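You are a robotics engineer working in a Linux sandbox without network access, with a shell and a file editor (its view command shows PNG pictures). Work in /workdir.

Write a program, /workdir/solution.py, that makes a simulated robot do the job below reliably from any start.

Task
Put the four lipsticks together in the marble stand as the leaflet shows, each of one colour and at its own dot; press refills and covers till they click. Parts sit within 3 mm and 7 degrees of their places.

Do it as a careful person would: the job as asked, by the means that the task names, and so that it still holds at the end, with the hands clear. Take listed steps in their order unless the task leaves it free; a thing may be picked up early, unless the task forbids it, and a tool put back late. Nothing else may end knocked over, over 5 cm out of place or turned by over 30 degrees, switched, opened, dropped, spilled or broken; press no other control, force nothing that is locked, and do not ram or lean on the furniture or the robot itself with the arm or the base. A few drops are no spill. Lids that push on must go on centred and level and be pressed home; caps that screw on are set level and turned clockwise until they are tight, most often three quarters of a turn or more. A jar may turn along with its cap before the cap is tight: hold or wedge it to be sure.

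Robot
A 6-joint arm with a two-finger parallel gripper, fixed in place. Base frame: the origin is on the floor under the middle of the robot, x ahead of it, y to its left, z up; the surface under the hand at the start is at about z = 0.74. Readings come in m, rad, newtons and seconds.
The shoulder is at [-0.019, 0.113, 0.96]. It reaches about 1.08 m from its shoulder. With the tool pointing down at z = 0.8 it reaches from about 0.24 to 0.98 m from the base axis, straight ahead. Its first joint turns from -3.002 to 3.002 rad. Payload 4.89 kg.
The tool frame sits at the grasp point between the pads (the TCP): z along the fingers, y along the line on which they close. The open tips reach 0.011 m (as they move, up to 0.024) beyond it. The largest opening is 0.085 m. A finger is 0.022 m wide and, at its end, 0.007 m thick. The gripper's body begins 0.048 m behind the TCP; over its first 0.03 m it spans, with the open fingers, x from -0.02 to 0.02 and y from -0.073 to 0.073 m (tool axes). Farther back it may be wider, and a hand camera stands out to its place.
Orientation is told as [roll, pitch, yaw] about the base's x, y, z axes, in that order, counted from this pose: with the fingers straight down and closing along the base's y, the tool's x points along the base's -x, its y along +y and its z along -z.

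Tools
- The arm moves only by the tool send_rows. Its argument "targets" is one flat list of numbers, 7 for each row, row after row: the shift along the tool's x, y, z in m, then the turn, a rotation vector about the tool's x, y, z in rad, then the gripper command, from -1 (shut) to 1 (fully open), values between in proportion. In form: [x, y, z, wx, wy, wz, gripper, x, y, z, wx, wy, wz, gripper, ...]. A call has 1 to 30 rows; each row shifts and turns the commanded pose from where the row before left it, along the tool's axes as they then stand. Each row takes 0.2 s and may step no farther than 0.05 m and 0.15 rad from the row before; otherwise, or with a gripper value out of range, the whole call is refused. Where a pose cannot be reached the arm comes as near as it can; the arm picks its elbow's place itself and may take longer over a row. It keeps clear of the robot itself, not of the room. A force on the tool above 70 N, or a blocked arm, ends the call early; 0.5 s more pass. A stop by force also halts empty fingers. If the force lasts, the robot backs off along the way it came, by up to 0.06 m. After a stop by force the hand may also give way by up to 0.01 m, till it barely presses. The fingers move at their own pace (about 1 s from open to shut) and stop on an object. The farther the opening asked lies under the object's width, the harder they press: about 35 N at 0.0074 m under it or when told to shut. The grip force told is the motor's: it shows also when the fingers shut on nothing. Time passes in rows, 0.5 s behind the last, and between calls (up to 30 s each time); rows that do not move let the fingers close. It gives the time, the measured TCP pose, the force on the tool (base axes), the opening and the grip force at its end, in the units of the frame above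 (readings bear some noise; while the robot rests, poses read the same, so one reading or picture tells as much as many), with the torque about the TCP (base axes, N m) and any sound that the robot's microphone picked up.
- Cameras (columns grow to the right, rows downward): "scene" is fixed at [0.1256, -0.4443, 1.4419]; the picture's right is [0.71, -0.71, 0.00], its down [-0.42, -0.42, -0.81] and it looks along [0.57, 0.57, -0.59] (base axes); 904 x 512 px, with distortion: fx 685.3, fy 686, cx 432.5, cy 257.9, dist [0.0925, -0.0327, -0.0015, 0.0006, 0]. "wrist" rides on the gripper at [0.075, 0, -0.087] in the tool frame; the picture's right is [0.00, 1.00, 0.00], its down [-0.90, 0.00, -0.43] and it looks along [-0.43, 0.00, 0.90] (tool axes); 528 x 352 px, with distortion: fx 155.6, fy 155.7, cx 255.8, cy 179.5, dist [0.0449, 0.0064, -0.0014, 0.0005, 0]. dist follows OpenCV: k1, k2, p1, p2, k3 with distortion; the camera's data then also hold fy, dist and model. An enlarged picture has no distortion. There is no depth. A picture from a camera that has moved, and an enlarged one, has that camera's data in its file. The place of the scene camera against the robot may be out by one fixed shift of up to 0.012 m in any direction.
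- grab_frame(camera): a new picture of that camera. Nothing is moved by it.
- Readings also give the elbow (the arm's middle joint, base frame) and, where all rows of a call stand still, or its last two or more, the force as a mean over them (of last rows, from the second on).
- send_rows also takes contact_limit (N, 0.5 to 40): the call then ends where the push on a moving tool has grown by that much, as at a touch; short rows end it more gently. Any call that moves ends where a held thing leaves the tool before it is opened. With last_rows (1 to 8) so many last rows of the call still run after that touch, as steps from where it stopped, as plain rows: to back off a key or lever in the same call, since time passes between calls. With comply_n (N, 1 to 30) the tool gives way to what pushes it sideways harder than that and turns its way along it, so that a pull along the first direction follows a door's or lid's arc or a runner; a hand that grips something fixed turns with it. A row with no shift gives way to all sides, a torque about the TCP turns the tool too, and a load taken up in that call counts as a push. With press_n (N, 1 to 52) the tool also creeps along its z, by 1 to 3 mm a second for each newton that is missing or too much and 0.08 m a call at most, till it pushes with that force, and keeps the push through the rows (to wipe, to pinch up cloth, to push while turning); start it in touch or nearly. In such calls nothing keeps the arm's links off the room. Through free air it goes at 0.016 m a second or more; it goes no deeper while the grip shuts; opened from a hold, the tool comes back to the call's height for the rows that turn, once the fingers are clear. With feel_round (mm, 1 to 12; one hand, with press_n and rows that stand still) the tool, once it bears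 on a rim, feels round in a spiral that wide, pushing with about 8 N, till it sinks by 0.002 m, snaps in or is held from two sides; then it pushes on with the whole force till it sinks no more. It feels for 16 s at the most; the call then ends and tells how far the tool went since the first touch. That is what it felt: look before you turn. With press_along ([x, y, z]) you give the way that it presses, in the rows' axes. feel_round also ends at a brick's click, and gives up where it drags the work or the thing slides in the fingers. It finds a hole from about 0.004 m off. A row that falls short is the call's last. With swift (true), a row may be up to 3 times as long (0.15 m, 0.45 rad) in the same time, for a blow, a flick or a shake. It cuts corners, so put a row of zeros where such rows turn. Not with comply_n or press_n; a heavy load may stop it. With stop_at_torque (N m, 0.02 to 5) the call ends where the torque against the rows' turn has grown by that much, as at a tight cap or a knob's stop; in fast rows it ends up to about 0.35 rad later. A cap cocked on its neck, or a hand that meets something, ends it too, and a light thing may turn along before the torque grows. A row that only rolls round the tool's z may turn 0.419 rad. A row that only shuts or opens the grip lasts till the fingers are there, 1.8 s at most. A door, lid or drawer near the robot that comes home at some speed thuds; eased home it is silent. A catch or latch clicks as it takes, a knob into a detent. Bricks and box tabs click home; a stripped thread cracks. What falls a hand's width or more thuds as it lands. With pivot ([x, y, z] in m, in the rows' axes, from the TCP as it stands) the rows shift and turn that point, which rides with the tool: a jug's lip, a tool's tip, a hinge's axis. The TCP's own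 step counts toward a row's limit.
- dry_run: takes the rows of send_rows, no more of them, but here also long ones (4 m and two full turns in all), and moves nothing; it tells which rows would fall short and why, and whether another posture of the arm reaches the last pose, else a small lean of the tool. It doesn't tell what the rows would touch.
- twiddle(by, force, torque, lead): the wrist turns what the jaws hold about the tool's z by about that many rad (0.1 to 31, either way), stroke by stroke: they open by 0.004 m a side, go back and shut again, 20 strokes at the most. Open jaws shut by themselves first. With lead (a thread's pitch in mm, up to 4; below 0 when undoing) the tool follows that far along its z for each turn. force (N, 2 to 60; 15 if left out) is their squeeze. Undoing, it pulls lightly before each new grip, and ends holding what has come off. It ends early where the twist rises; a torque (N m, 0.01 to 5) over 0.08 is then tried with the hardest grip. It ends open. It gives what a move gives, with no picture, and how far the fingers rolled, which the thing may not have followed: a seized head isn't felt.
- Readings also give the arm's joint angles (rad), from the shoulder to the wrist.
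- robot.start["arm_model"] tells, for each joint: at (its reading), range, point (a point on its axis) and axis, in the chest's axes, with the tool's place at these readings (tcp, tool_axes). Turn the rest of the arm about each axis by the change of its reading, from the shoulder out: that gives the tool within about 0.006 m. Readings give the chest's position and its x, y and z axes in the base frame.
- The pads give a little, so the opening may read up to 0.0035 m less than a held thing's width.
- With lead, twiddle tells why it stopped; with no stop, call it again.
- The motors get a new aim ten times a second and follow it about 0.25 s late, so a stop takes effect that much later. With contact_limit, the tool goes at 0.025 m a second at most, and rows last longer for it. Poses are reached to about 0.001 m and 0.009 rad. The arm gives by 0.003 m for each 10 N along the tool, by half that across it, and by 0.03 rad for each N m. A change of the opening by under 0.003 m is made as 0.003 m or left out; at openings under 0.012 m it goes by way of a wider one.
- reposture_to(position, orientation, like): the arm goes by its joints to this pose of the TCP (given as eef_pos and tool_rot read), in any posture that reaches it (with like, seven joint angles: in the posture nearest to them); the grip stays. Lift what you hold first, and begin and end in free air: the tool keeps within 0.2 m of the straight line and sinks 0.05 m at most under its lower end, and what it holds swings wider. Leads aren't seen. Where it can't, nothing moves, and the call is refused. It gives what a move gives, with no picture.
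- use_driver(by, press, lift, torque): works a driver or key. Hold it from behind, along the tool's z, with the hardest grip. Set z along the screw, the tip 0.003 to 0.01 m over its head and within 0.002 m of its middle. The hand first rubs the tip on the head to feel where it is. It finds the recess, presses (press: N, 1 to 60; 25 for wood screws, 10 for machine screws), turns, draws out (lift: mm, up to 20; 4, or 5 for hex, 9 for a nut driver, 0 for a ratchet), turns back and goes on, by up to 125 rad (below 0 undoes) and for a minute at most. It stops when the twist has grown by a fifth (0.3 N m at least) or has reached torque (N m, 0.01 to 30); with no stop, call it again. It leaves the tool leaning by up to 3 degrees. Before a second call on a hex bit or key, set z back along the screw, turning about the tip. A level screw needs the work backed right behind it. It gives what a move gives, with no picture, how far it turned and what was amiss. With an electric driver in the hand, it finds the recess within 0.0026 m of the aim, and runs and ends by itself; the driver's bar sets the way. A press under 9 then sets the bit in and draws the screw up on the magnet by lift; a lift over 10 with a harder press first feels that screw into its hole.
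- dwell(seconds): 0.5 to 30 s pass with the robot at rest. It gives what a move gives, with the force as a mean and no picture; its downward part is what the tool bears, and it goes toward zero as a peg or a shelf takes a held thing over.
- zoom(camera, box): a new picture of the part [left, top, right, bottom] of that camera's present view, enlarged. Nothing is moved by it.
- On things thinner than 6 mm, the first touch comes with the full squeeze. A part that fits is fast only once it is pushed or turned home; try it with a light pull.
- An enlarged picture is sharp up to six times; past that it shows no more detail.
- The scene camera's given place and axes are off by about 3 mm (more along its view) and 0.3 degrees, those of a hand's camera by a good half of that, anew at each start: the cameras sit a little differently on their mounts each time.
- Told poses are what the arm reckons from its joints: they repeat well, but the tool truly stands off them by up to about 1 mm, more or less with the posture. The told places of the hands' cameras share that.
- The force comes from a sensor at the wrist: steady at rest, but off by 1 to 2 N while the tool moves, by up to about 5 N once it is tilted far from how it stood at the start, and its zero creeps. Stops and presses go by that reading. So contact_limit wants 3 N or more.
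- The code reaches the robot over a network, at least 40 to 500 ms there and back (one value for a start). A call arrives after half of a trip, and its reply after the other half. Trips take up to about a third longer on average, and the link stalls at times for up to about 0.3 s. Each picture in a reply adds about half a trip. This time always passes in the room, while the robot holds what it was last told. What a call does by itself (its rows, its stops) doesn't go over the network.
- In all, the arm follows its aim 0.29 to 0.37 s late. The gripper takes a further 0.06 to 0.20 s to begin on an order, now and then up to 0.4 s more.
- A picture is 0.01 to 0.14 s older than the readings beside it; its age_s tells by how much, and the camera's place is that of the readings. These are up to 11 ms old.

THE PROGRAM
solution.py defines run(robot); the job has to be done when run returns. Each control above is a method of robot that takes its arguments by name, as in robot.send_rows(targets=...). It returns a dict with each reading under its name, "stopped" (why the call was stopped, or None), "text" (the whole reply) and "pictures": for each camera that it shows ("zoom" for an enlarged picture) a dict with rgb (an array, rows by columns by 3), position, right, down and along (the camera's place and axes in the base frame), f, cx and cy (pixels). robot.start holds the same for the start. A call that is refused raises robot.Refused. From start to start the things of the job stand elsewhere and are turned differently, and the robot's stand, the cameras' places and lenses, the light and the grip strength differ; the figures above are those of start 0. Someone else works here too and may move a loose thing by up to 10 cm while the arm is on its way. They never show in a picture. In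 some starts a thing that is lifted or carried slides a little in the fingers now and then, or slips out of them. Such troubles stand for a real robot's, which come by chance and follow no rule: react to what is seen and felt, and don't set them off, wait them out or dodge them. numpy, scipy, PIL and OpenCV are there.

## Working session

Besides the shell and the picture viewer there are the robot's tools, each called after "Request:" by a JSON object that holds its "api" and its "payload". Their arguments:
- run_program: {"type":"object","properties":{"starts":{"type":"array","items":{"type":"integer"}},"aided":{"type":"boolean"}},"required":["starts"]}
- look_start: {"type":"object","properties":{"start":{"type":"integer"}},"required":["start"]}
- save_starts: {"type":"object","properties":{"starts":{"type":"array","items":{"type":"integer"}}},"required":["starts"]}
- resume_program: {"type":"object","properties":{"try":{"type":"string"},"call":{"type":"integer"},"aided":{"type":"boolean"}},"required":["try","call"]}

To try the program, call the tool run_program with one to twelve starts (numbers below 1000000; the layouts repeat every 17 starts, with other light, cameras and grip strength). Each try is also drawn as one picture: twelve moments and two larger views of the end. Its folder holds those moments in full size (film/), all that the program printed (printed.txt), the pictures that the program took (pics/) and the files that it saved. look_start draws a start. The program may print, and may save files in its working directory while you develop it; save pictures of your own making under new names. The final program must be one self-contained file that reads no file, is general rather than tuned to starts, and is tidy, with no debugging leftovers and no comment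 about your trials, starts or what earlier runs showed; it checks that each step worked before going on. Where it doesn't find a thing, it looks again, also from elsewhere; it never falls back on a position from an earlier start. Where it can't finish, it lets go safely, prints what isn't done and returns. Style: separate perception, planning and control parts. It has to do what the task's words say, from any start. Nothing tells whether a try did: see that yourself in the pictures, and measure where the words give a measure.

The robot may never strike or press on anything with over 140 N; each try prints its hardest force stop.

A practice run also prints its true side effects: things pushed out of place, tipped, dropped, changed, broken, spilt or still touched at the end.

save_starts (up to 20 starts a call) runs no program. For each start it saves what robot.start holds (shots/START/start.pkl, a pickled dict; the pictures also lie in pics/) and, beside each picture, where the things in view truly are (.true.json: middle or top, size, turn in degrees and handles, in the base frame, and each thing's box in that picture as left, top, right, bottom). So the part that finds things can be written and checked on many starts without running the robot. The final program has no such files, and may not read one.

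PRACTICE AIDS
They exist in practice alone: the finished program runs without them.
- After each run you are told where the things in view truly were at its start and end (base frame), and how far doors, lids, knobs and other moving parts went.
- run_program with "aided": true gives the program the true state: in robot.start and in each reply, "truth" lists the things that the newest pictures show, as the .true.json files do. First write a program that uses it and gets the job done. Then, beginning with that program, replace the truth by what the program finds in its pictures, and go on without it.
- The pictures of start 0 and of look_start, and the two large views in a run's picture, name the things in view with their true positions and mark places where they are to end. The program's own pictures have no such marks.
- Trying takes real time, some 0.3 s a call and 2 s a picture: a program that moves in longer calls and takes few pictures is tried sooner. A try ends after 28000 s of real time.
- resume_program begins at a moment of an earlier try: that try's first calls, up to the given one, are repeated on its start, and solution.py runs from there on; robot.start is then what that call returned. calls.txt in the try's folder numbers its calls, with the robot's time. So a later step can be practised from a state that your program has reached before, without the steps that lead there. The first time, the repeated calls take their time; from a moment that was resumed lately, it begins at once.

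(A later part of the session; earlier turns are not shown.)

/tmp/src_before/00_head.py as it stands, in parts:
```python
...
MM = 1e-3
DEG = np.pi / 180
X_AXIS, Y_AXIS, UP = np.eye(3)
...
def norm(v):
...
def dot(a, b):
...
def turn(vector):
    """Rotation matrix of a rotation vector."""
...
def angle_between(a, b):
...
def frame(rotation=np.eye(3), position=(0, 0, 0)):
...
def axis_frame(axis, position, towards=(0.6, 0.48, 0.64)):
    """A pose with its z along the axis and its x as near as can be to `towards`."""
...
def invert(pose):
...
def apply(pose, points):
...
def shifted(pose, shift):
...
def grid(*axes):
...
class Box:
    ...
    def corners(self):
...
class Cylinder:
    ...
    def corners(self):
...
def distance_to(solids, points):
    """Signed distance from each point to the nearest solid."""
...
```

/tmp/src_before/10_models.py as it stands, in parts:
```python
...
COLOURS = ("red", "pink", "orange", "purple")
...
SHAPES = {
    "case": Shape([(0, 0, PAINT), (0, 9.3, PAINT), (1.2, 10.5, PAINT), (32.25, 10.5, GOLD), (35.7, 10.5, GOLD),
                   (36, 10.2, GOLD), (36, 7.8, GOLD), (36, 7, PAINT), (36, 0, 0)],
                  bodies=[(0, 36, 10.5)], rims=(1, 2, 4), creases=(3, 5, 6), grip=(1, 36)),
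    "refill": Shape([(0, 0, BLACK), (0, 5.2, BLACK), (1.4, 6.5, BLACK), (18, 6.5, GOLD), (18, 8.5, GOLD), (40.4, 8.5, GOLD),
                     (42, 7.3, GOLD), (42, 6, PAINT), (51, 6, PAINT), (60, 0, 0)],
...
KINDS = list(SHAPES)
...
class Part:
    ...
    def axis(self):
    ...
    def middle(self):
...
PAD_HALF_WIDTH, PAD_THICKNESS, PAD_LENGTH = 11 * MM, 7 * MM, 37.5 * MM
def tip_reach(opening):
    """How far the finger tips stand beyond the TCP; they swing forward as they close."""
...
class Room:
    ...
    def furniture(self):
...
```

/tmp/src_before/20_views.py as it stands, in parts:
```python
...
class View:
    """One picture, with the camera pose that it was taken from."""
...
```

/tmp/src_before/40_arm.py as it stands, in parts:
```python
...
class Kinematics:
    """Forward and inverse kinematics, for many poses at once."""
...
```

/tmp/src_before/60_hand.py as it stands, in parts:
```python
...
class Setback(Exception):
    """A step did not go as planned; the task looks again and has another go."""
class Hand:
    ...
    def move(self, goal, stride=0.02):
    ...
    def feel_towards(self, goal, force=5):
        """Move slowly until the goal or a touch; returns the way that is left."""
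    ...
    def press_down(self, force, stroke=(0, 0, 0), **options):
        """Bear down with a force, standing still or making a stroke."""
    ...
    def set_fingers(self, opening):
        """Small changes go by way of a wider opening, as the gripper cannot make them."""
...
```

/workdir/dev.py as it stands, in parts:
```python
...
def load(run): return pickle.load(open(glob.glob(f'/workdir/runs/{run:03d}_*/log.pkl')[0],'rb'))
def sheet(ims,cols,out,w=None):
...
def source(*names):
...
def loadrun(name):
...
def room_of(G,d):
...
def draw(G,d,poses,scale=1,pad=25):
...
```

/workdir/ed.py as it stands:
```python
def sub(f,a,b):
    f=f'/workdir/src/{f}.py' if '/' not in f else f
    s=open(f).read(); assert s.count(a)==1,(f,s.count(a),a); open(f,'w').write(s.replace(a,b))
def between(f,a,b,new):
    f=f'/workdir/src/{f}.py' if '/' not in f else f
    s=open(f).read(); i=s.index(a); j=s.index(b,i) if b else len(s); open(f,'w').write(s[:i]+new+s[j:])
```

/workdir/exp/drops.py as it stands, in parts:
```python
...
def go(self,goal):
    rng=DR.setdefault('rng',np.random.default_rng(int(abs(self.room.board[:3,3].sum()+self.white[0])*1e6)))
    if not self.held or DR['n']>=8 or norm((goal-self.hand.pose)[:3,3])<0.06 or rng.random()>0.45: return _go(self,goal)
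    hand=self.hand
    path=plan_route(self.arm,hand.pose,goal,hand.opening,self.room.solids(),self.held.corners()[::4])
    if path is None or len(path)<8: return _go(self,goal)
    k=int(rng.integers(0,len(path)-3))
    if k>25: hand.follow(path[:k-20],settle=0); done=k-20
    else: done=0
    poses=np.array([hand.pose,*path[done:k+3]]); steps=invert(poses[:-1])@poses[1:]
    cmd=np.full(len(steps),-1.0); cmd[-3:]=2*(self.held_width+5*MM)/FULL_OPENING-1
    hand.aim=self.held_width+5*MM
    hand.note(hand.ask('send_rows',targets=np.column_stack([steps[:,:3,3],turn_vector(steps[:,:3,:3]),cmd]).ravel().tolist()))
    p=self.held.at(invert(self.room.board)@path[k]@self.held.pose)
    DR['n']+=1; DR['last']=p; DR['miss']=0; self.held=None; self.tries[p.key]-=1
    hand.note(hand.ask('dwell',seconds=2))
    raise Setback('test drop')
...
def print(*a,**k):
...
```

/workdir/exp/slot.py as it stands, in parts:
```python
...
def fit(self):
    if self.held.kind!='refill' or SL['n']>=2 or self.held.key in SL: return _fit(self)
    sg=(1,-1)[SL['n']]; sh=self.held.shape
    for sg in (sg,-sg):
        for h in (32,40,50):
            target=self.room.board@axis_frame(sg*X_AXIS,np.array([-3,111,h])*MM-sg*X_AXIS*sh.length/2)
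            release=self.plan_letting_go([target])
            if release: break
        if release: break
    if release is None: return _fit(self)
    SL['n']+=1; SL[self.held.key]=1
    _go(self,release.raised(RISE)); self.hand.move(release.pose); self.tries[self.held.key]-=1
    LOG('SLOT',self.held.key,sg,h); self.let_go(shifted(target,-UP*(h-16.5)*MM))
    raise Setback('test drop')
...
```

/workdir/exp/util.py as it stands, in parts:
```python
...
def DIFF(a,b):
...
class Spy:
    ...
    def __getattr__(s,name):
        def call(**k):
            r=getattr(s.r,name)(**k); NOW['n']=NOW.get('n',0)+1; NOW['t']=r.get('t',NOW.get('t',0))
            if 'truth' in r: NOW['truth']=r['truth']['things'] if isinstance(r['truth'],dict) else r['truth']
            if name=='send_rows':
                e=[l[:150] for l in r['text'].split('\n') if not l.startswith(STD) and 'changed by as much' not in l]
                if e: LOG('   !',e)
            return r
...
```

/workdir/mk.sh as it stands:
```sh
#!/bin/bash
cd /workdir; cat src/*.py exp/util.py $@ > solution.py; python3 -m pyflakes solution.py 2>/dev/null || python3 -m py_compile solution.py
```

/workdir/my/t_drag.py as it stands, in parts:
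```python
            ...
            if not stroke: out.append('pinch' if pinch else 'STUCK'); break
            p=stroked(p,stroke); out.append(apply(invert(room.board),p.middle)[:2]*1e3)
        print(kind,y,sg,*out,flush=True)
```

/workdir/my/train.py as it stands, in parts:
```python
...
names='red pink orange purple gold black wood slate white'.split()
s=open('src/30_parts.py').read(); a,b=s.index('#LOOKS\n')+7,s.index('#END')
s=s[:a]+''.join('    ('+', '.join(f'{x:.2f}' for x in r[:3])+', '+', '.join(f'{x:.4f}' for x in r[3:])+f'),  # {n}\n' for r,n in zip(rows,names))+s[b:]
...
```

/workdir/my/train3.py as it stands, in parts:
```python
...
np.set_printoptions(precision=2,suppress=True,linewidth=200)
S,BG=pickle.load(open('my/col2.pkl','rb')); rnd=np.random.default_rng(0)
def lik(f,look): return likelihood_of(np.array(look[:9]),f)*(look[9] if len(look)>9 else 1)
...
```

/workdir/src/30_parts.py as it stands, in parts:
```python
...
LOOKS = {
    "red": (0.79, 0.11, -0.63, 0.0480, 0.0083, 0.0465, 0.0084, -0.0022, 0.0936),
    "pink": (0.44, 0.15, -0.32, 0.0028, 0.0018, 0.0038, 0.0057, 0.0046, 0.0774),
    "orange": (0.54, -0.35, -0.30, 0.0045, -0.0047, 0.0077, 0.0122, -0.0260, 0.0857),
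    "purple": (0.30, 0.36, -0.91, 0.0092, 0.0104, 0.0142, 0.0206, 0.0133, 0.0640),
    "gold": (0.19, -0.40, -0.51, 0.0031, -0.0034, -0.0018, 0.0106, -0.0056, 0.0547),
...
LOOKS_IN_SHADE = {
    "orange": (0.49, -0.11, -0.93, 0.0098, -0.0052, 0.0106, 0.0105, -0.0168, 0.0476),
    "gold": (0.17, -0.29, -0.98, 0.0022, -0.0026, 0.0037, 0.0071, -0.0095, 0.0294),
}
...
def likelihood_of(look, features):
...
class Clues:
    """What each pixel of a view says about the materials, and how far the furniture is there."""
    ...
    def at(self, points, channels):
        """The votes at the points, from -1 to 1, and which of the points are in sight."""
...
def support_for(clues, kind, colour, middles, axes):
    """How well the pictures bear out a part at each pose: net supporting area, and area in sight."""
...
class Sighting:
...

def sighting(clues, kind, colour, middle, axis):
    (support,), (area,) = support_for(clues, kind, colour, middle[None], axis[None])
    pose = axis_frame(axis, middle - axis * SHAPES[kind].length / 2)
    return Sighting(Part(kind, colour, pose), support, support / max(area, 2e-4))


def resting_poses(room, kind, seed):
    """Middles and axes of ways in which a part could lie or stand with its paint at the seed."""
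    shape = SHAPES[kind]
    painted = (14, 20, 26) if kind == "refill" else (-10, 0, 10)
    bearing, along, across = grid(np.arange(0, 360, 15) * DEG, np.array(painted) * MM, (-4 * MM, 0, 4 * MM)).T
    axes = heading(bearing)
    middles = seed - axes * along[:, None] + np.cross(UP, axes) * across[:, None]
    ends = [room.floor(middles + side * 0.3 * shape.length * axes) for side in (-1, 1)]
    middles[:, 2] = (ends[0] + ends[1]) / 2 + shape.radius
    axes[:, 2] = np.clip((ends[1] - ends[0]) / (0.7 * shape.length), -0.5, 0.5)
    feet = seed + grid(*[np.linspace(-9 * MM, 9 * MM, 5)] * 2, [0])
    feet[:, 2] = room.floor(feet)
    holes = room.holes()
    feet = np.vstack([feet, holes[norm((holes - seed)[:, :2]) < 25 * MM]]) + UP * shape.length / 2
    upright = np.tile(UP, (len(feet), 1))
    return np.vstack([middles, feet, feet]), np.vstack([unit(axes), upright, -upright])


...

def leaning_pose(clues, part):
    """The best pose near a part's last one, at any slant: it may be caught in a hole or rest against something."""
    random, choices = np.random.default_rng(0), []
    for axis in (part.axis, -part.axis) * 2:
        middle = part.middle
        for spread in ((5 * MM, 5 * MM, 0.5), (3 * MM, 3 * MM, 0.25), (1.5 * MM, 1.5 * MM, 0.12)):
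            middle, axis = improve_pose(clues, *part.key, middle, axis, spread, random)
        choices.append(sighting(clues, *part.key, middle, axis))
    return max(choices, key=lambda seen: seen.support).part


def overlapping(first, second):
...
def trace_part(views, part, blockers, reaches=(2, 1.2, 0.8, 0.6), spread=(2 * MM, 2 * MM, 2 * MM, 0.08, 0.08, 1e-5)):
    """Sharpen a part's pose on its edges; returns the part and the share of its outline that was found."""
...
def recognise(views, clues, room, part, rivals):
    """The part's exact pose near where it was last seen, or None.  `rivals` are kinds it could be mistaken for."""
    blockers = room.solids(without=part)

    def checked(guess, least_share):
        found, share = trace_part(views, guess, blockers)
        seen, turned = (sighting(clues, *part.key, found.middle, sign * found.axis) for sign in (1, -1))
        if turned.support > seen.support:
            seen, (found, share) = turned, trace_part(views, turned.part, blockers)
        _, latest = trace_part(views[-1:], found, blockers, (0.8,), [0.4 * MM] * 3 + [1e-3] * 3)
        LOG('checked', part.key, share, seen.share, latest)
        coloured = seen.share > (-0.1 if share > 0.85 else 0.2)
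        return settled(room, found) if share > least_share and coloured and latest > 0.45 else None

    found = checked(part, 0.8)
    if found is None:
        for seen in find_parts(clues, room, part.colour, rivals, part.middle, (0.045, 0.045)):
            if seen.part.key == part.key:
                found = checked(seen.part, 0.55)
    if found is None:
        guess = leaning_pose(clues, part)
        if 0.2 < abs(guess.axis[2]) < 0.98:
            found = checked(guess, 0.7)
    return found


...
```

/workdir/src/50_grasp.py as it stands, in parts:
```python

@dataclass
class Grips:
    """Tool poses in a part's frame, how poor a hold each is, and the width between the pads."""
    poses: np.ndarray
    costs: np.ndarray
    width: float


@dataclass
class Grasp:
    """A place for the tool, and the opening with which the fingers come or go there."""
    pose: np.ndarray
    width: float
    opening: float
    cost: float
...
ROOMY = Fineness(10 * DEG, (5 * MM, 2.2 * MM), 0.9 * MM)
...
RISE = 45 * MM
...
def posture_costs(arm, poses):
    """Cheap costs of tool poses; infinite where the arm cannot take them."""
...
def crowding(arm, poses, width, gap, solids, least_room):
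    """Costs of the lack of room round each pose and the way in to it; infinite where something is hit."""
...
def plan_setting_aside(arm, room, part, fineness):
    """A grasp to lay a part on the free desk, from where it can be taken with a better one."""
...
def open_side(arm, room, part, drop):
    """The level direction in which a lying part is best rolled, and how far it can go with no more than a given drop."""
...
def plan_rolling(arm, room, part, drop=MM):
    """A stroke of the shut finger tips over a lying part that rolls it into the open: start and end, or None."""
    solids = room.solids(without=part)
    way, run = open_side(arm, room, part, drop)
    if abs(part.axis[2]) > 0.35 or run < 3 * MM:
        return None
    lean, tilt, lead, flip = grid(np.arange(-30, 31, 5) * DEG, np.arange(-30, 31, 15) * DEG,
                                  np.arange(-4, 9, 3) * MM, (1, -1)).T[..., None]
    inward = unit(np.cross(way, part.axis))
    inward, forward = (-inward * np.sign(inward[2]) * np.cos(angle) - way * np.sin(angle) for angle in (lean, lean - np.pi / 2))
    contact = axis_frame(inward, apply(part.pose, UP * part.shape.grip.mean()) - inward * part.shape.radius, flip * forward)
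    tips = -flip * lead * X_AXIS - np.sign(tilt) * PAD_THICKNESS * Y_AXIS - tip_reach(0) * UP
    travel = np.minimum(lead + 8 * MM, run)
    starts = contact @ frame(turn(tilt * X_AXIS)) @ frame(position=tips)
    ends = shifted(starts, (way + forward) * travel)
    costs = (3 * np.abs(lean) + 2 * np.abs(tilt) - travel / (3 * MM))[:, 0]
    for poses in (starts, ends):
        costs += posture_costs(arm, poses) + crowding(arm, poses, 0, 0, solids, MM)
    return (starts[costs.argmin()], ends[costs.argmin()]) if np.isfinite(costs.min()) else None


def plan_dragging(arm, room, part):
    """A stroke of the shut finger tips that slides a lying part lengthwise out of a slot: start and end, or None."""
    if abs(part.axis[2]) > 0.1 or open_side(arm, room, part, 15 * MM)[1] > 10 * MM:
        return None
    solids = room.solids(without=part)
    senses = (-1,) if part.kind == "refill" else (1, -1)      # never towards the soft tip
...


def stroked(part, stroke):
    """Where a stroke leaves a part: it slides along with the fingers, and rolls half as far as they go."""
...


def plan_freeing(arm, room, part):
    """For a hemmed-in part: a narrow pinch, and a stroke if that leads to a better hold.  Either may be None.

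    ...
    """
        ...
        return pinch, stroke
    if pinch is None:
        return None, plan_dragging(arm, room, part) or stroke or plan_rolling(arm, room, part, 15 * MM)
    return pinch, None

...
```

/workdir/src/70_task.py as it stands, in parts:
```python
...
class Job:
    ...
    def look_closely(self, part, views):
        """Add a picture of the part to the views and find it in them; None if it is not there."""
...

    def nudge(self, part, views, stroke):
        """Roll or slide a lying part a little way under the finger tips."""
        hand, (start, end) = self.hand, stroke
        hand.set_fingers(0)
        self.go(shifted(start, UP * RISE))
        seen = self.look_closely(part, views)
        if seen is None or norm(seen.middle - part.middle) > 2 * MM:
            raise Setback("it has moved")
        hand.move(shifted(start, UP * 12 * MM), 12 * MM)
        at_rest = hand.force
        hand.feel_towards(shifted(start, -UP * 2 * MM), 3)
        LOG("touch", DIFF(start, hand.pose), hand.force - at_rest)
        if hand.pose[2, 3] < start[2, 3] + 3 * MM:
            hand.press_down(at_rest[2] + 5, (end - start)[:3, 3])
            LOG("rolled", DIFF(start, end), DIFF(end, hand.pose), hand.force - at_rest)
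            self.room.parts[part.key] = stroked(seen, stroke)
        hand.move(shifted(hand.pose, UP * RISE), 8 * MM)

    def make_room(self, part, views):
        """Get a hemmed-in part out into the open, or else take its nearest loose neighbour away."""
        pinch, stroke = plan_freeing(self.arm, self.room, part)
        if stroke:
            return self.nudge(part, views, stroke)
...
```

View /workdir/my/o.png

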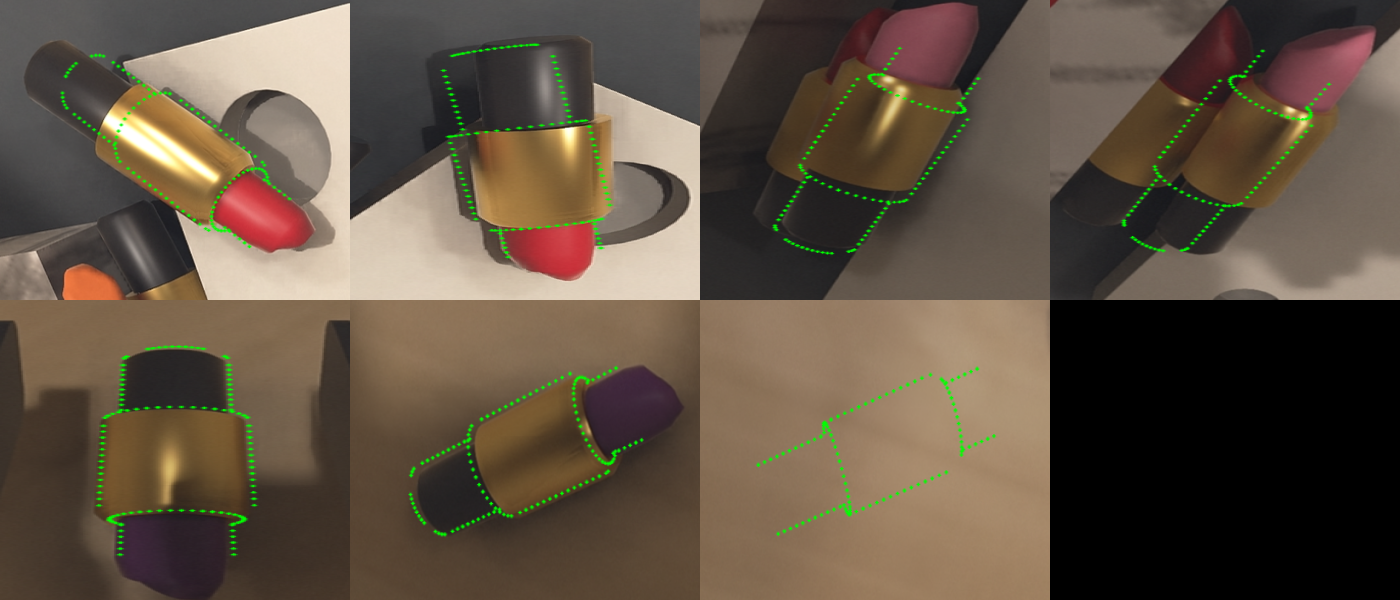

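```bash
cd /workdir; cat > /tmp/e6.py <<'EOF'
from ed import *
sub('30_parts','''        guess = leaning_pose(clues, part)
        if 0.2 < abs(guess.axis[2]) < 0.98:
''','''        guess = free_pose(clues, part)
        if not any(overlapping(other, guess) for other in room.parts.values() if other.key != part.key):
''')
sub('30_parts','''def leaning_pose(clues, part):
    """The best pose near a part's last one, at any slant: it may be caught in a hole or rest against something."""''',
'''def free_pose(clues, part):
    """The best pose near a part's last one, at any height and slant: it may be caught in a hole or on an edge."""''')
between('30_parts','def sighting(','def resting_poses','''def sighting(clues, kind, colour, middle, axis):
    """A part at a pose, and the share of it that is borne out; -1 where another paint fits clearly better."""
    fits = {paint: np.ravel(support_for(clues, kind, paint, middle[None], axis[None])) for paint in COLOURS}
    shares = {paint: support / max(area, 2e-4) for paint, (support, area) in fits.items()}
    part = Part(kind, colour, axis_frame(axis, middle - axis * SHAPES[kind].length / 2))
    return Sighting(part, fits[colour][0], shares[colour] if shares[colour] > max(shares.values()) - 0.2 else -1)


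''')
between('50_grasp','def plan_dragging','def plan_freeing','''def plan_pushing(arm, room, part):
    """A push on a lying part's lower end that slides it out of a slot between the stand and a tray, or None."""
    way = room.board[:3, 0] * np.sign(dot(part.axis, room.board[:3, 0]))
    if angle_between(part.axis, way) > 20 * DEG or open_side(arm, room, part, 15 * MM)[1] > 10 * MM:
        return None
    solids, lead, slide = room.solids(without=part), 5 * MM, 35 * MM * way
    if distance_to(solids, part.corners() + slide).min() < -5 * MM:
        return None
    aside, spin, tilt = grid(np.arange(-8, 8.1, 0.5) * MM, np.arange(0, 360, 90) * DEG, (0, 10 * DEG)).T[..., None]
    reach = np.where(np.abs(np.sin(spin)) > 0.5, PAD_THICKNESS, PAD_HALF_WIDTH)
    tips = part.pose[:3, 3] - way * (reach + lead) + np.cross(UP, way) * aside - 2 * MM * UP
    fingers = way * np.sin(tilt) - UP * np.cos(tilt)
    starts = axis_frame(fingers, tips - fingers * tip_reach(0), way) @ frame(turn(spin * UP))
    travel, costs = slide + way * lead, np.abs(aside[:, 0]) / (5 * MM)
    for share in np.linspace(0, 1, 5):
        poses = shifted(starts, share * travel)
        costs += posture_costs(arm, poses) + crowding(arm, poses, 0, 0, solids, MM)
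    start = starts[costs.argmin()]
    return Stroke(start, shifted(start, travel), slide, pressing=False) if np.isfinite(costs.min()) else None


''')
sub('50_grasp','''    return (starts[costs.argmin()], ends[costs.argmin()]) if np.isfinite(costs.min()) else None
''','''    start, end = starts[costs.argmin()], ends[costs.argmin()]
    return Stroke(start, end, (end - start)[:3, 3] * (0.5, 0.5, 0), pressing=True) if np.isfinite(costs.min()) else None
''')
sub('50_grasp','that rolls it into the open: start and end, or None.','that rolls it into the open, or None.')
sub('50_grasp','stroked(part, stroke)','stroke.applied_to(part)')
sub('50_grasp','plan_dragging(arm, room, part) or','plan_pushing(arm, room, part) or')
sub('50_grasp','''@dataclass
class Fineness:''','''@dataclass
class Stroke:
    """A short move of the shut fingers, pressing on a part or pushing it, and how far the part goes with it."""
    start: np.ndarray
    end: np.ndarray
    effect: np.ndarray
    pressing: bool

    def applied_to(self, part):
        return part.at(shifted(part.pose, self.effect))


@dataclass
class Fineness:''')
between('70_task','    def nudge(','    def make_room','''    def nudge(self, part, views, stroke):
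        """Roll or push a lying part a little way with the finger tips."""
        hand, start = self.hand, stroke.start
        hand.set_fingers(0)
        self.go(shifted(start, UP * RISE))
        seen = self.look_closely(part, views)
        if seen is None or norm(seen.middle - part.middle) > 2 * MM:
            raise Setback("it has moved")
        hand.move(shifted(start, UP * (12 * MM if stroke.pressing else 24 * MM)), 12 * MM)
        at_rest = hand.force
        hand.feel_towards(shifted(start, -UP * 2 * MM) if stroke.pressing else start, 3)
        LOG("touch", DIFF(start, hand.pose), hand.force - at_rest)
        if hand.pose[2, 3] < start[2, 3] + 3 * MM:
            if stroke.pressing:
                hand.press_down(at_rest[2] + 5, (stroke.end - start)[:3, 3])
            else:
                hand.feel_towards(stroke.end, 4)
            LOG("rolled", stroke.pressing, DIFF(start, stroke.end), DIFF(stroke.end, hand.pose), hand.force - at_rest)
            self.room.parts[part.key] = stroke.applied_to(seen)
        hand.move(shifted(hand.pose, UP * RISE), 8 * MM)

''')
EOF
./py /tmp/e6.py; sed -i 's/stroked(p,stroke)/stroke.applied_to(p)/' my/t_drag.py
cat > my/t_drag3.py <<'EOF'
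from dev import *
def LOG(*a): pass
exec(source('00','10','20','30','40','50'))
np.set_printoptions(precision=1,suppress=True)
for s,key,r,pose,sh in pickle.load(open('my/stuck.pkl','rb')):
    room=room_of(globals(),dict(room=r)); arm=Kinematics(sh); p=Part(*key,pose); out=[]
    for i in range(6):
        if plan_setting_aside(arm,room,p,ROOMY): out.append('roomy'); break
        pinch,stroke=plan_freeing(arm,room,p)
        if not stroke: out.append('pinch' if pinch else 'STUCK'); break
        p=stroke.applied_to(p); out.append((stroke.pressing,apply(invert(room.board),p.middle)[:2]*1e3))
    print(s,key,*out,flush=True)
EOF
./py my/t_drag3.py > /tmp/a.txt & ./py my/t_rec.py 025_start{221,223,225,227,229,231,233,236} 024_start20{4,7,9} 023_start10{0,1,2,3,4,5,6,7,8,9} 2>&1 | awk '/^02/{h=$0; c=0} /checked/{c++; l=$0} /->/{ if ($2!="None") print h, c, l, $0}' | cut -c1-200; wait; cat /tmp/a.txt
```

```text
025_start223 1408 ('refill', 'red') 2 [ -2. 113.  24.] 3      checked ('refill', 'red') 0.84 0.7 0.88    -> (array([  5., 106.,  16.]), array([-1.  , -0.07, -0.  ])) 0.4
025_start223 1529 ('refill', 'pink') 2 [ -2. 117.  21.] 3      checked ('refill', 'pink') 0.84 0.85 0.92    -> (array([ -7., 118.,  27.]), array([-0.99, -0.12, -0.1 ])) 0.4
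025_start227 619 ('refill', 'orange') 2 [ -3. 111.  17.] 3      checked ('refill', 'orange') 0.98 0.85 0.99    -> (array([ -3., 105.,  31.]), array([-0.71, -0.71,  0.01])) 0.4
025_start227 1276 ('refill', 'red') 2 [-46. 134.  25.] 3      checked ('refill', 'red') 0.98 0.76 0.96    -> (array([-48., 133.,  28.]), array([ 0.02,  1.  , -0.  ])) 0.4
025_start227 1384 ('refill', 'red') 2 [-46. 133.  25.] 3      checked ('refill', 'red') 0.96 0.78 0.94    -> (array([-48., 133.,  28.]), array([ 0.02,  1.  , -0.  ])) 0.3
025_start229 762 ('refill', 'purple') 2 [ -5. 117.  21.] 3      checked ('refill', 'purple') 0.87 0.83 0.81    -> (array([ -6., 119.,  27.]), array([-1.  ,  0.02,  0.01])) 0.4
025_start229 871 ('refill', 'purple') 2 [ -3. 116.  21.] 3      checked ('refill', 'purple') 0.84 0.83 0.8    -> (array([ -5., 119.,  27.]), array([-1.  ,  0.02,  0.02])) 0.4
025_start229 997 ('refill', 'purple') 2 [ -4. 114.  21.] 3      checked ('refill', 'purple') 0.92 0.84 0.85    -> (array([ -5., 119.,  27.]), array([-1.  ,  0.02,  0.01])) 0.4
025_start229 1101 ('refill', 'purple') 2 [ -5. 118.  21.] 3      checked ('refill', 'purple') 0.91 0.82 0.82    -> (array([ -5., 119.,  27.]), array([-1.  ,  0.02,  0.01])) 0.4
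025_start229 1221 ('refill', 'purple') 2 [ -5. 116.  21.] 3      checked ('refill', 'purple') 0.93 0.82 0.84    -> (array([ -5., 119.,  27.]), array([-1.  ,  0.02,  0.01])) 0.4
025_start229 1339 ('refill', 'purple') 2 [ -5. 114.  21.] 3      checked ('refill', 'purple') 0.93 0.84 0.84    -> (array([ -5., 119.,  27.]), array([-1.  ,  0.02,  0.01])) 0.4
025_start229 1450 ('refill', 'purple') 2 [ -5. 117.  21.] 3      checked ('refill', 'purple') 0.86 0.84 0.8    -> (array([ -6., 119.,  27.]), array([-1.  ,  0.02,  0.01])) 0.4
025_start229 1572 ('refill', 'purple') 2 [ -5. 116.  22.] 3      checked ('refill', 'purple') 0.9 0.82 0.84    -> (array([ -6., 119.,  27.]), array([-1.  ,  0.02,  0.01])) 0.4
025_start229 1691 ('refill', 'purple') 2 [ -4. 114.  21.] 3      checked ('refill', 'purple') 0.91 0.84 0.83    -> (array([ -5., 119.,  27.]), array([-1.  ,  0.02,  0.01])) 0.4
025_start229 1810 ('refill', 'purple') 2 [ -6. 118.  20.] 3      checked ('refill', 'purple') 0.92 0.83 0.85    -> (array([ -5., 119.,  27.]), array([-1.  ,  0.02,  0.01])) 0.4
025_start229 1921 ('refill', 'purple') 3 [ -5. 119.  27.] 3      checked ('refill', 'purple') 0.75 0.83 0.82    -> (array([ -6., 119.,  27.]), array([-1.  ,  0.02,  0.01])) 0.6
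024_start204 317 ('case', 'red') 2 [ 9. 68. 45.] 3      checked ('case', 'red') 0.83 0.82 0.88    -> (array([ 9., 66., 43.]), array([ 0.19, -0.84,  0.51])) 0.4
024_start207 824 ('case', 'purple') 2 [  9. -23.  32.] 3      checked ('case', 'purple') 0.86 0.84 0.85    -> (array([  1., -23.,  43.]), array([-0.76,  0.02,  0.65])) 0.6
024_start207 939 ('case', 'purple') 2 [  7. -23.  35.] 3      checked ('case', 'purple') 0.85 0.86 0.82    -> (array([  1., -23.,  43.]), array([-0.76,  0.02,  0.65])) 0.5
024_start209 1260 ('case', 'pink') 2 [ 8. 27. 44.] 2      checked ('case', 'pink') 0.86 0.11 0.84    -> (array([ 6., 24., 36.]), array([0., 0., 1.])) 0.2
221 ('refill', 'pink') (False, array([-52.6, 108.3])) pinch
223 ('refill', 'red') (False, array([-30.1, 112. ])) pinch
225 ('refill', 'pink') (False, array([ 58.9, 109.7])) pinch
225 ('case', 'red') STUCK
227 ('refill', 'pink') (False, array([ 23.4, 109.8])) pinch
229 ('refill', 'orange') STUCK
229 ('refill', 'purple') STUCK
231 ('refill', 'red') (False, array([-50.1, 110.5])) pinch
233 ('refill', 'red') (False, array([ 22.8, 109.5])) (False, array([ 57.8, 109.5])) pinch
236 ('refill', 'red') (False, array([-64.6, 114.3])) roomy
```

```bash
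cd /workdir; sed -i "s/SL\['n'\]>=2 or/SL['n']>=1 or/; s/sg=(1,-1)\[SL\['n'\]\]/sg=(1,-1)[int(self.white[0]*1e5)%2]/" exp/slot.py; sed -i "s/DR\['n'\]>=8/DR['n']>=6/; s/rng.random()>0.45/rng.random()>0.4/" exp/drops.py;  sed -i "s/if not l.startswith(STD)/if not l.startswith(STD+('stops so far',))/" exp/util.py; ./mk.sh exp/drops.py exp/slot.py
```

```text
(no output)
```

Request:
{"api": "run_program", "payload": {"starts": [238,240,242,244,248,250]}}

```text
start 238: the program ran to its end; ended at 1495 s after 1255 calls; force stops 0; side effects: none; picture: runs/026_start238/film.png
truly, at the start (base frame, m): lipstick case middle [0.75, 0.427, 0.758], turned 51.0 degrees; lipstick case middle [0.602, 0.389, 0.75], turned -91.0 degrees; lipstick case middle [0.849, 0.307, 0.75], turned 90.0 degrees; lipstick case middle [0.596, 0.312, 0.75], turned 93.0 degrees; lipstick refill middle [0.645, 0.258, 0.756], turned -18.0 degrees; lipstick cover middle [0.685, -0.127, 0.758], turned -21.0 degrees; lipstick refill middle [0.788, -0.073, 0.757], turned -63.0 degrees; lipstick cover middle [0.883, -0.224, 0.751], turned -179.0 degrees; lipstick refill middle [0.691, 0.456, 0.749], turned -71.0 degrees; lipstick cover middle [0.644, -0.084, 0.758], turned 83.0 degrees; lipstick refill middle [0.838, 0.202, 0.748], turned 113.0 degrees; lipstick cover middle [0.601, -0.145, 0.751], turned 176.0 degrees
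truly, at the end (base frame, m): lipstick case middle [0.761, 0.372, 0.778], turned 62.0 degrees; lipstick case middle [0.729, 0.085, 0.776], turned 92.0 degrees; lipstick case middle [0.731, 0.036, 0.776], turned -70.0 degrees; lipstick case middle [0.732, -0.011, 0.776], turned 176.0 degrees; lipstick refill middle [0.646, 0.258, 0.756], turned -17.0 degrees; lipstick cover middle [0.685, -0.127, 0.758], turned -20.0 degrees; lipstick cover middle [0.729, 0.085, 0.818], turned -112.0 degrees; lipstick cover middle [0.731, 0.036, 0.818], turned -139.0 degrees; lipstick cover middle [0.732, -0.011, 0.818], turned 66.0 degrees; lipstick stand middle [0.721, 0.061, 0.761], turned -89.0 degrees; lipstick work board middle [0.725, 0.065, 0.75], turned -90.0 degrees; lipstick leaflet middle [0.972, 0.048, 0.873], turned -90.0 degrees
red case: it was not found
red case: it was not found
pink case: it has moved
Not done: the red case is not in its place.
Not done: the red refill is not in its place.
Not done: the red cover is not in its place.

start 240: the program ran to its end; ended at 2026 s after 1341 calls; force stops 0; side effects: none; picture: runs/026_start240/film.png
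truly, at the start (base frame, m): lipstick case middle [0.657, 0.404, 0.766], turned -151.0 degrees; lipstick case middle [0.695, 0.741, 0.758], turned -116.0 degrees; lipstick case middle [0.641, 0.516, 0.766], turned 63.0 degrees; lipstick case middle [0.622, 0.597, 0.758], turned 124.0 degrees; lipstick refill middle [0.548, 0.466, 0.749], turned -176.0 degrees; lipstick cover middle [0.662, 0.205, 0.759], turned -64.0 degrees; lipstick refill middle [0.798, 0.238, 0.757], turned -108.0 degrees; lipstick cover middle [0.63, 0.117, 0.757], turned -179.0 degrees; lipstick refill middle [0.872, 0.627, 0.749], turned -6.0 degrees; lipstick cover middle [0.811, -0.006, 0.75], turned -91.0 degrees; lipstick refill middle [0.837, 0.537, 0.748], turned 78.0 degrees; lipstick cover middle [0.567, 0.317, 0.751], turned -10.0 degrees
truly, at the end (base frame, m): lipstick case middle [0.729, 0.435, 0.776], turned -131.0 degrees; lipstick case middle [0.73, 0.387, 0.776], turned -116.0 degrees; lipstick case middle [0.732, 0.339, 0.776], turned 42.0 degrees; lipstick case middle [0.732, 0.291, 0.776], turned 142.0 degrees; lipstick cover middle [0.729, 0.435, 0.818], turned -169.0 degrees; lipstick cover middle [0.73, 0.387, 0.818], turned 154.0 degrees; lipstick cover middle [0.732, 0.339, 0.818], turned 124.0 degrees; lipstick cover middle [0.732, 0.291, 0.818], turned 121.0 degrees; lipstick stand middle [0.722, 0.363, 0.761], turned -89.0 degrees; lipstick work board middle [0.725, 0.365, 0.75], turned -90.0 degrees; lipstick leaflet middle [0.975, 0.279, 0.873], turned -91.0 degrees

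start 242: the program ran to its end; ended at 1569 s after 1378 calls; force stops 0; side effects: none; picture: runs/026_start242/film.png
truly, at the start (base frame, m): lipstick case middle [0.702, 0.679, 0.758], turned 124.0 degrees; lipstick case middle [0.539, 0.66, 0.766], turned 103.0 degrees; lipstick case middle [0.505, 0.154, 0.75], turned 94.0 degrees; lipstick case middle [0.541, 0.431, 0.766], turned 144.0 degrees; lipstick refill middle [0.552, 0.368, 0.756], turned 70.0 degrees; lipstick cover middle [0.461, 0.279, 0.751], turned 5.0 degrees; lipstick refill middle [0.696, 0.294, 0.756], turned 112.0 degrees; lipstick cover middle [0.57, 0.023, 0.758], turned -59.0 degrees; lipstick refill middle [0.487, 0.483, 0.749], turned 9.0 degrees; lipstick cover middle [0.588, 0.101, 0.758], turned -123.0 degrees; lipstick refill middle [0.743, 0.276, 0.748], turned -33.0 degrees; lipstick cover middle [0.689, 0.056, 0.758], turned 177.0 degrees
truly, at the end (base frame, m): lipstick case middle [0.632, 0.387, 0.776], turned 13.0 degrees; lipstick case middle [0.632, 0.339, 0.776], turned -2.0 degrees; lipstick case middle [0.631, 0.29, 0.776], turned 115.0 degrees; lipstick case middle [0.631, 0.242, 0.776], turned 25.0 degrees; lipstick refill middle [0.621, 0.426, 0.757], turned -91.0 degrees; lipstick cover middle [0.461, 0.279, 0.751], turned 5.0 degrees; lipstick cover middle [0.632, 0.339, 0.818], turned -93.0 degrees; lipstick cover middle [0.631, 0.29, 0.818], turned 136.0 degrees; lipstick cover middle [0.631, 0.242, 0.818], turned 124.0 degrees; lipstick stand middle [0.622, 0.315, 0.761], turned -90.0 degrees; lipstick work board middle [0.625, 0.315, 0.75], turned -90.0 degrees; lipstick leaflet middle [0.88, 0.315, 0.873], turned -90.0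 degrees
red refill: it has moved
red refill: it has moved
red refill: it has moved
red refill: it has moved
red refill: it has moved
red refill: it has moved
red refill: it has moved
red refill: it has moved
red refill: it has moved
red refill: it has moved
red refill: it has moved
red refill: it has moved
red refill: it has moved
red refill: it has moved
red refill: it has moved
Not done: the red refill is not in its place.
Not done: the red cover is not in its place.

start 244: the program ran to its end; ended at 1812 s after 1339 calls; force stops 0; side effects: none; picture: runs/026_start244/film.png
truly, at the start (base frame, m): lipstick case middle [0.207, 0.645, 0.75], turned 135.0 degrees; lipstick case middle [0.016, 0.911, 0.758], turned 38.0 degrees; lipstick case middle [0.055, 0.804, 0.75], turned 135.0 degrees; lipstick case middle [0.166, 0.7, 0.75], turned 137.0 degrees; lipstick refill middle [0.159, 0.978, 0.757], turned -136.0 degrees; lipstick cover middle [0.438, 0.479, 0.758], turned 110.0 degrees; lipstick refill middle [0.493, 0.595, 0.757], turned -172.0 degrees; lipstick cover middle [0.394, 0.533, 0.759], turned -143.0 degrees; lipstick refill middle [0.085, 0.981, 0.748], turned 126.0 degrees; lipstick cover middle [0.615, 0.532, 0.758], turned 147.0 degrees; lipstick refill middle [0.282, 0.918, 0.748], turned -90.0 degrees; lipstick cover middle [0.592, 0.68, 0.75], turned 79.0 degrees; lipstick stand middle [0.323, 0.698, 0.761], turned -45.0 degrees; lipstick work board middle [0.325, 0.7, 0.75], turned -45.0 degrees
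truly, at the end (base frame, m): lipstick case middle [0.279, 0.756, 0.776], turned 95.0 degrees; lipstick case middle [0.312, 0.721, 0.776], turned 153.0 degrees; lipstick case middle [0.346, 0.687, 0.776], turned -119.0 degrees; lipstick case middle [0.38, 0.653, 0.776], turned -151.0 degrees; lipstick cover middle [0.279, 0.756, 0.818], turned -101.0 degrees; lipstick cover middle [0.312, 0.721, 0.818], turned -133.0 degrees; lipstick cover middle [0.346, 0.687, 0.818], turned -140.0 degrees; lipstick cover middle [0.38, 0.653, 0.818], turned -163.0 degrees; lipstick stand middle [0.323, 0.698, 0.761], turned -45.0 degrees; lipstick work board middle [0.325, 0.7, 0.75], turned -45.0 degrees; lipstick leaflet middle [0.475, 0.897, 0.873], turned -44.0 degrees

start 248: the program ran to its end; ended at 1330 s after 1297 calls; force stops 0; side effects: ls refill purple on the floor; picture: runs/026_start248/film.png
truly, at the start (base frame, m): lipstick case middle [0.599, 0.275, 0.766], turned 47.0 degrees; lipstick case middle [0.55, 0.67, 0.758], turned 32.0 degrees; lipstick case middle [0.589, 0.555, 0.766], turned 163.0 degrees; lipstick case middle [0.63, 0.571, 0.769], turned -90.0 degrees; lipstick refill middle [0.785, 0.662, 0.751], turned -57.0 degrees; lipstick cover middle [0.726, 0.083, 0.759], turned 172.0 degrees; lipstick refill middle [0.791, 0.225, 0.748], turned 55.0 degrees; lipstick cover middle [0.729, 0.031, 0.759], turned -135.0 degrees; lipstick refill middle [0.59, 0.449, 0.756], turned -161.0 degrees; lipstick cover middle [0.636, 0.145, 0.759], turned 176.0 degrees; lipstick refill middle [0.802, 0.468, 0.748], turned -136.0 degrees; lipstick cover middle [0.71, -0.009, 0.758], turned 167.0 degrees; lipstick stand middle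 [0.672, 0.315, 0.761], turned -90.0 degrees
truly, at the end (base frame, m): lipstick case middle [0.68, 0.388, 0.776], turned 131.0 degrees; lipstick case middle [0.682, 0.338, 0.776], turned 67.0 degrees; lipstick case middle [0.682, 0.29, 0.776], turned 134.0 degrees; lipstick case middle [0.68, 0.243, 0.776], turned -120.0 degrees; lipstick cover middle [0.68, 0.388, 0.818], turned 150.0 degrees; lipstick cover middle [0.682, 0.338, 0.818], turned 16.0 degrees; lipstick cover middle [0.682, 0.29, 0.818], turned -36.0 degrees; lipstick cover middle [0.71, -0.009, 0.758], turned 168.0 degrees; lipstick stand middle [0.672, 0.315, 0.761], turned -90.0 degrees; lipstick work board middle [0.675, 0.315, 0.75], turned -90.0 degrees; lipstick leaflet middle [0.93, 0.315, 0.873], turned -90.0 degrees
purple refill: it was not found
purple refill: it was not found
Not done: the purple refill is not in its place.
Not done: the purple cover is not in its place.

start 250: the program ran to its end; ended at 1862 s after 1692 calls; force stops 0; side effects: none; picture: runs/026_start250/film.png
truly, at the start (base frame, m): lipstick case middle [0.513, 0.521, 0.75], turned -91.0 degrees; lipstick case middle [0.535, 0.749, 0.758], turned -135.0 degrees; lipstick case middle [0.523, 0.477, 0.758], turned -36.0 degrees; lipstick case middle [0.58, 0.621, 0.769], turned -90.0 degrees; lipstick refill middle [0.734, 0.675, 0.75], turned 60.0 degrees; lipstick cover middle [0.546, 0.267, 0.759], turned -169.0 degrees; lipstick refill middle [0.739, 0.494, 0.748], turned -71.0 degrees; lipstick cover middle [0.479, 0.438, 0.751], turned -42.0 degrees; lipstick refill middle [0.736, 0.598, 0.748], turned -8.0 degrees; lipstick cover middle [0.659, 0.041, 0.758], turned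 174.0 degrees; lipstick refill middle [0.758, 0.583, 0.748], turned -45.0 degrees; lipstick cover middle [0.707, 0.019, 0.758], turned 26.0 degrees; lipstick stand middle [0.622, 0.365, 0.761], turned -90.0 degrees
truly, at the end (base frame, m): lipstick case middle [0.63, 0.436, 0.776], turned -105.0 degrees; lipstick case middle [0.631, 0.388, 0.776], turned -90.0 degrees; lipstick case middle [0.631, 0.34, 0.776], turned 25.0 degrees; lipstick case middle [0.632, 0.292, 0.776], turned -53.0 degrees; lipstick cover middle [0.63, 0.436, 0.818], turned -149.0 degrees; lipstick cover middle [0.631, 0.388, 0.818], turned -101.0 degrees; lipstick cover middle [0.631, 0.34, 0.818], turned -147.0 degrees; lipstick cover middle [0.632, 0.292, 0.818], turned -27.0 degrees; lipstick stand middle [0.622, 0.364, 0.761], turned -90.0 degrees; lipstick work board middle [0.625, 0.365, 0.75], turned -90.0 degrees; lipstick leaflet middle [0.88, 0.365, 0.873], turned -90.0 degrees
red case: it slipped out
red refill: it slipped out
purple cover: it slipped out
```

```bash
cd /workdir; for s in 238 240 242 244 248 250; do echo == $s; grep "rolled False\|SLOT\|lost" runs/026_start$s/log.txt | cut -c1-150; grep "inspect" runs/026_start$s/log.txt | awk -F'[][]' '{split($4,a,","); if (a[1]^2+a[2]^2>1.2) print}'; done; grep -B14 -m1 "it was not found" runs/026_start238/log.txt | cut -c1-150; grep -B7 -m2 "it has moved" runs/026_start242/log.txt | cut -c1-150; cat > my/v16.py <<'EOF'
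from dev import *
exec(source('00','10','20','30'))
ims=[]
for r,word in(('026_start238','it was not found'),('026_start242','it has moved')):
    L=loadrun(r); n=int([l for l in open(f'runs/{r}/log.txt') if word in l][0][1:].split()[0])
    ds=[d for d in L['views'] if d['tag']=='pick' and d['n']<=n][-3:]; print([(d['n'],d['key']) for d in ds])
    for d in ds: ims.append(cv2.resize(draw(globals(),d,[d['pose']],1,90),(400,340),interpolation=cv2.INTER_AREA))
sheet(ims,3,'my/o.png')
EOF
./py my/v16.py
```

```text
== 238
[306 285] DROP case-red 40.00 290.00 61.00 42.80 0.0610 0.0249 1.00 lost it was not found
[780 838] SLOT refill-pink -1 40
[867 1004] rolled False d[-40.0, -0.0, 0.0] 0.0deg d[-0.6, 0.6, -1.0] 0.1deg [0.9, 0.0, 0.3]
[889 1049] inspect d[-0.8, -4.3, -0.0] 0.0deg 0.96
== 240
[578 802] SLOT refill-red -1 50
[685 1005] rolled False d[-40.0, -0.1, 0.0] 0.0deg d[0.2, 0.1, -0.3] 0.3deg [0.0, 0.0, -0.1]
[744 1122] inspect d[-0.8, -2.6, 0.0] 0.0deg 0.98
== 242
[446 439] SLOT refill-red 1 40
== 244
[466 608] SLOT refill-pink -1 50
[1140 1445] rolled False d[-28.3, -28.2, -0.0] 0.0deg d[0.4, 0.7, -0.0] 0.2deg [0.1, -0.1, -0.7]
[1158 1480] rolled False d[-28.3, -28.2, -0.0] 0.0deg d[-0.1, 0.1, 0.4] 0.2deg [1.4, 0.2, -0.1]
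== 248
[551 516] SLOT refill-red -1 50
[969 869] DROP refill-purple -109.00 79.00 87.00 78.06 -0.54 0.84 0.0005 lost it was not found
[983 906] rolled False d[-40.0, 0.1, 0.0] 0.0deg d[18.7, -0.1, 0.3] 0.0deg [-0.7, -0.1, 0.9]
[997 936] rolled False d[-40.0, 0.1, 0.0] 0.0deg d[0.9, -0.2, -0.1] 0.4deg [1.0, 0.2, 0.0]
== 250
[1087 1039] inspect d[-0.4, -1.2, -0.0] 0.0deg 0.97
[71 73] checked case-red 0.89 0.49 0.89
[71 73] look case-red d[-0.0, -0.0, 0.0] 0.0deg 
[71 73] grasp 1.0(a45A r0 g5.0 d16.0 h29 w21)
[74 80] down d[0.1, 0.3, -1.0] 0.3deg [0.1, -1.5, 2.4]
[75 81] shut 0.0207 [-0.2, -2.0, 2.6]
[78 89] SETBACK red case test drop 
[79 91] == case-red 1
[82 94] inspect d[-0.0, -0.1, -0.0] 0.0deg 0.99
[82 94] height case-red -0.88 0.34
[82 94] height case-red -0.88 0.34
[188 165] survey 12 11
[194 186] checked case-red 0.83 0.0881 0.82
[194 186] checked case-red 0.83 0.0883 0.83
[194 186] checked case-red 0.83 0.0894 0.83
[194 186] SETBACK red case it was not found 
[708 749] height refill-purple 0.0490 0.91
[708 749] == refill-red 2
[714 755] checked refill-red 0.96 0.73 0.93
[714 755] look refill-red d[-0.1, 0.3, 0.0] 1.3deg 
[718 768] checked refill-red 0.96 0.73 0.00
[718 768] checked refill-red 0.96 0.73 0.00
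[718 768] checked refill-red 0.96 0.73 0.00
[718 768] SETBACK red refill it has moved 
[720 773] == refill-red 3
[726 778] checked refill-red 0.96 0.72 0.96
[726 778] look refill-red d[-0.2, 0.2, 0.0] 0.0deg 
[730 791] checked refill-red 0.96 0.72 0.00
[730 791] checked refill-red 0.97 0.72 0.00
[730 791] checked refill-red 0.96 0.72 0.00
[730 791] SETBACK red refill it has moved 
[(71, ('case', 'red')), (194, ('case', 'red')), (194, ('case', 'red'))]
[(714, ('refill', 'red')), (714, ('refill', 'red')), (718, ('refill', 'red'))]
```

View /workdir/my/o.png

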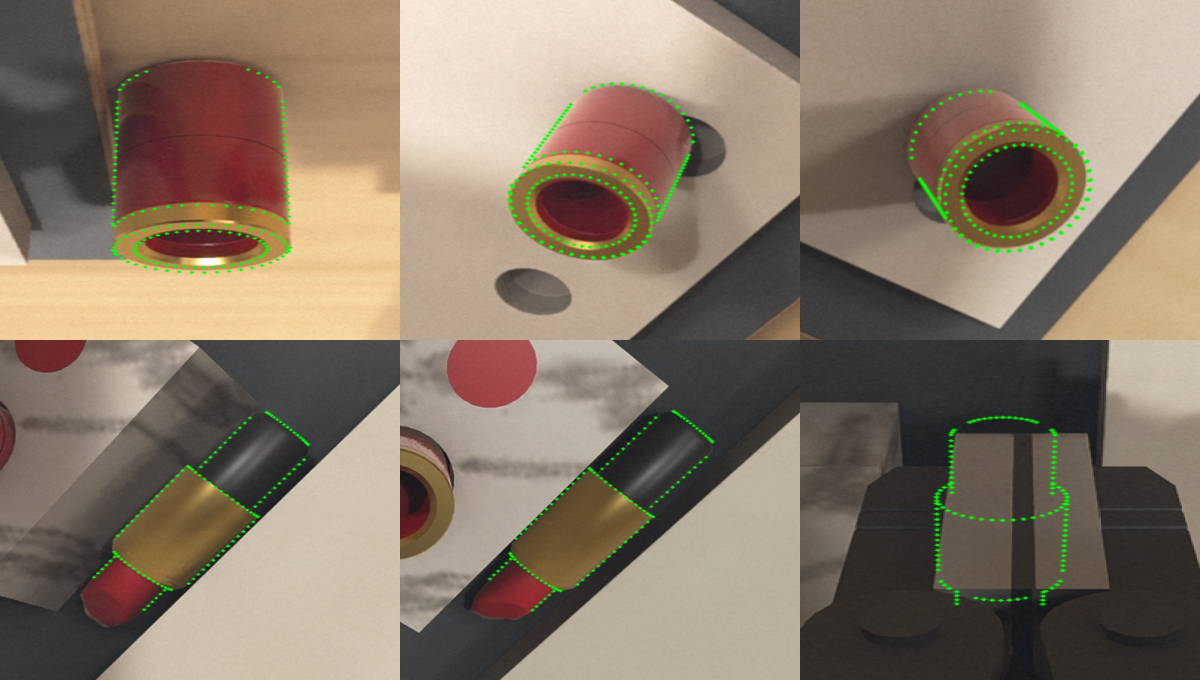

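```bash
cd /workdir; cat > my/t_frac.py <<'EOF'
from dev import *
def LOG(*a): pass
exec(source('00','10','20','30'))
np.set_printoptions(precision=2,suppress=True,linewidth=200)
S,BG=pickle.load(open('my/col2.pkl','rb'))
def votes(f):
    l={n:likelihood_of(k,f) for n,k in LOOKS.items()}
    for n,k in LOOKS_IN_SHADE.items(): l[n]+=.35*likelihood_of(k,f)
    T=sum(l.values()); return np.array([(2*l[n]-T)/(T+.05) for n in (*COLOURS,'gold','black')])
R=[]
for s in S:
    x=s['x']; x=x[x[:,3]==0]
    if x[:,4].sum()<5e-5: continue
    V=votes(x[:,:3]); w=x[:,4]/x[:,4].sum(); R.append((COLOURS.index(s['key'][1]),KINDS.index(s['key'][0]),*((V[:4]@w+1)/2)))
R=np.array(R)
for c in range(4):
    r=R[R[:,0]==c]
    print(COLOURS[c],'own',np.sort(r[:,2+c])[[0,1,2,4,8,16]],'| as',[(COLOURS[o],np.sort(r[:,2+o])[::-1][[0,2,8]]) for o in range(4) if o!=c])
L=loadrun('026_start238')
for n in (194,306):
    ds=[d for d in L['views'] if d['tag']=='pick' and d['n']==n]; room=room_of(globals(),ds[0]); V=[View(d['pic']) for d in ds]; p=Part(*ds[0]['key'],ds[0]['pose'])
    p,_=trace_part(V,p,[]); C=[Clues(v,L['white'],room.furniture(),2) for v in V]
    print([ (c,np.divide(*support_for(C,'case',c,p.middle[None],p.axis[None]))) for c in COLOURS])
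EOF
./py my/t_frac.py
```

```text
red own [0.44 0.45 0.45 0.47 0.52 0.56] | as [('pink', array([0.43, 0.37, 0.22])), ('orange', array([0.34, 0.3 , 0.26])), ('purple', array([0.18, 0.16, 0.1 ]))]
pink own [0.29 0.31 0.31 0.42 0.5  0.55] | as [('red', array([0.29, 0.23, 0.19])), ('orange', array([0.16, 0.15, 0.12])), ('purple', array([0.36, 0.35, 0.28]))]
orange own [0.62 0.63 0.65 0.69 0.77 0.81] | as [('red', array([0.15, 0.14, 0.11])), ('pink', array([0.12, 0.11, 0.09])), ('purple', array([0.12, 0.1 , 0.05]))]
purple own [0.57 0.57 0.65 0.68 0.69 0.74] | as [('red', array([0.12, 0.06, 0.05])), ('pink', array([0.21, 0.1 , 0.08])), ('orange', array([0.09, 0.05, 0.04]))]
[('red', array([0.09])), ('pink', array([0.22])), ('orange', array([-0.34])), ('purple', array([-0.39]))]
[('red', array([-0.03])), ('pink', array([0.18])), ('orange', array([-0.42])), ('purple', array([-0.43]))]
```

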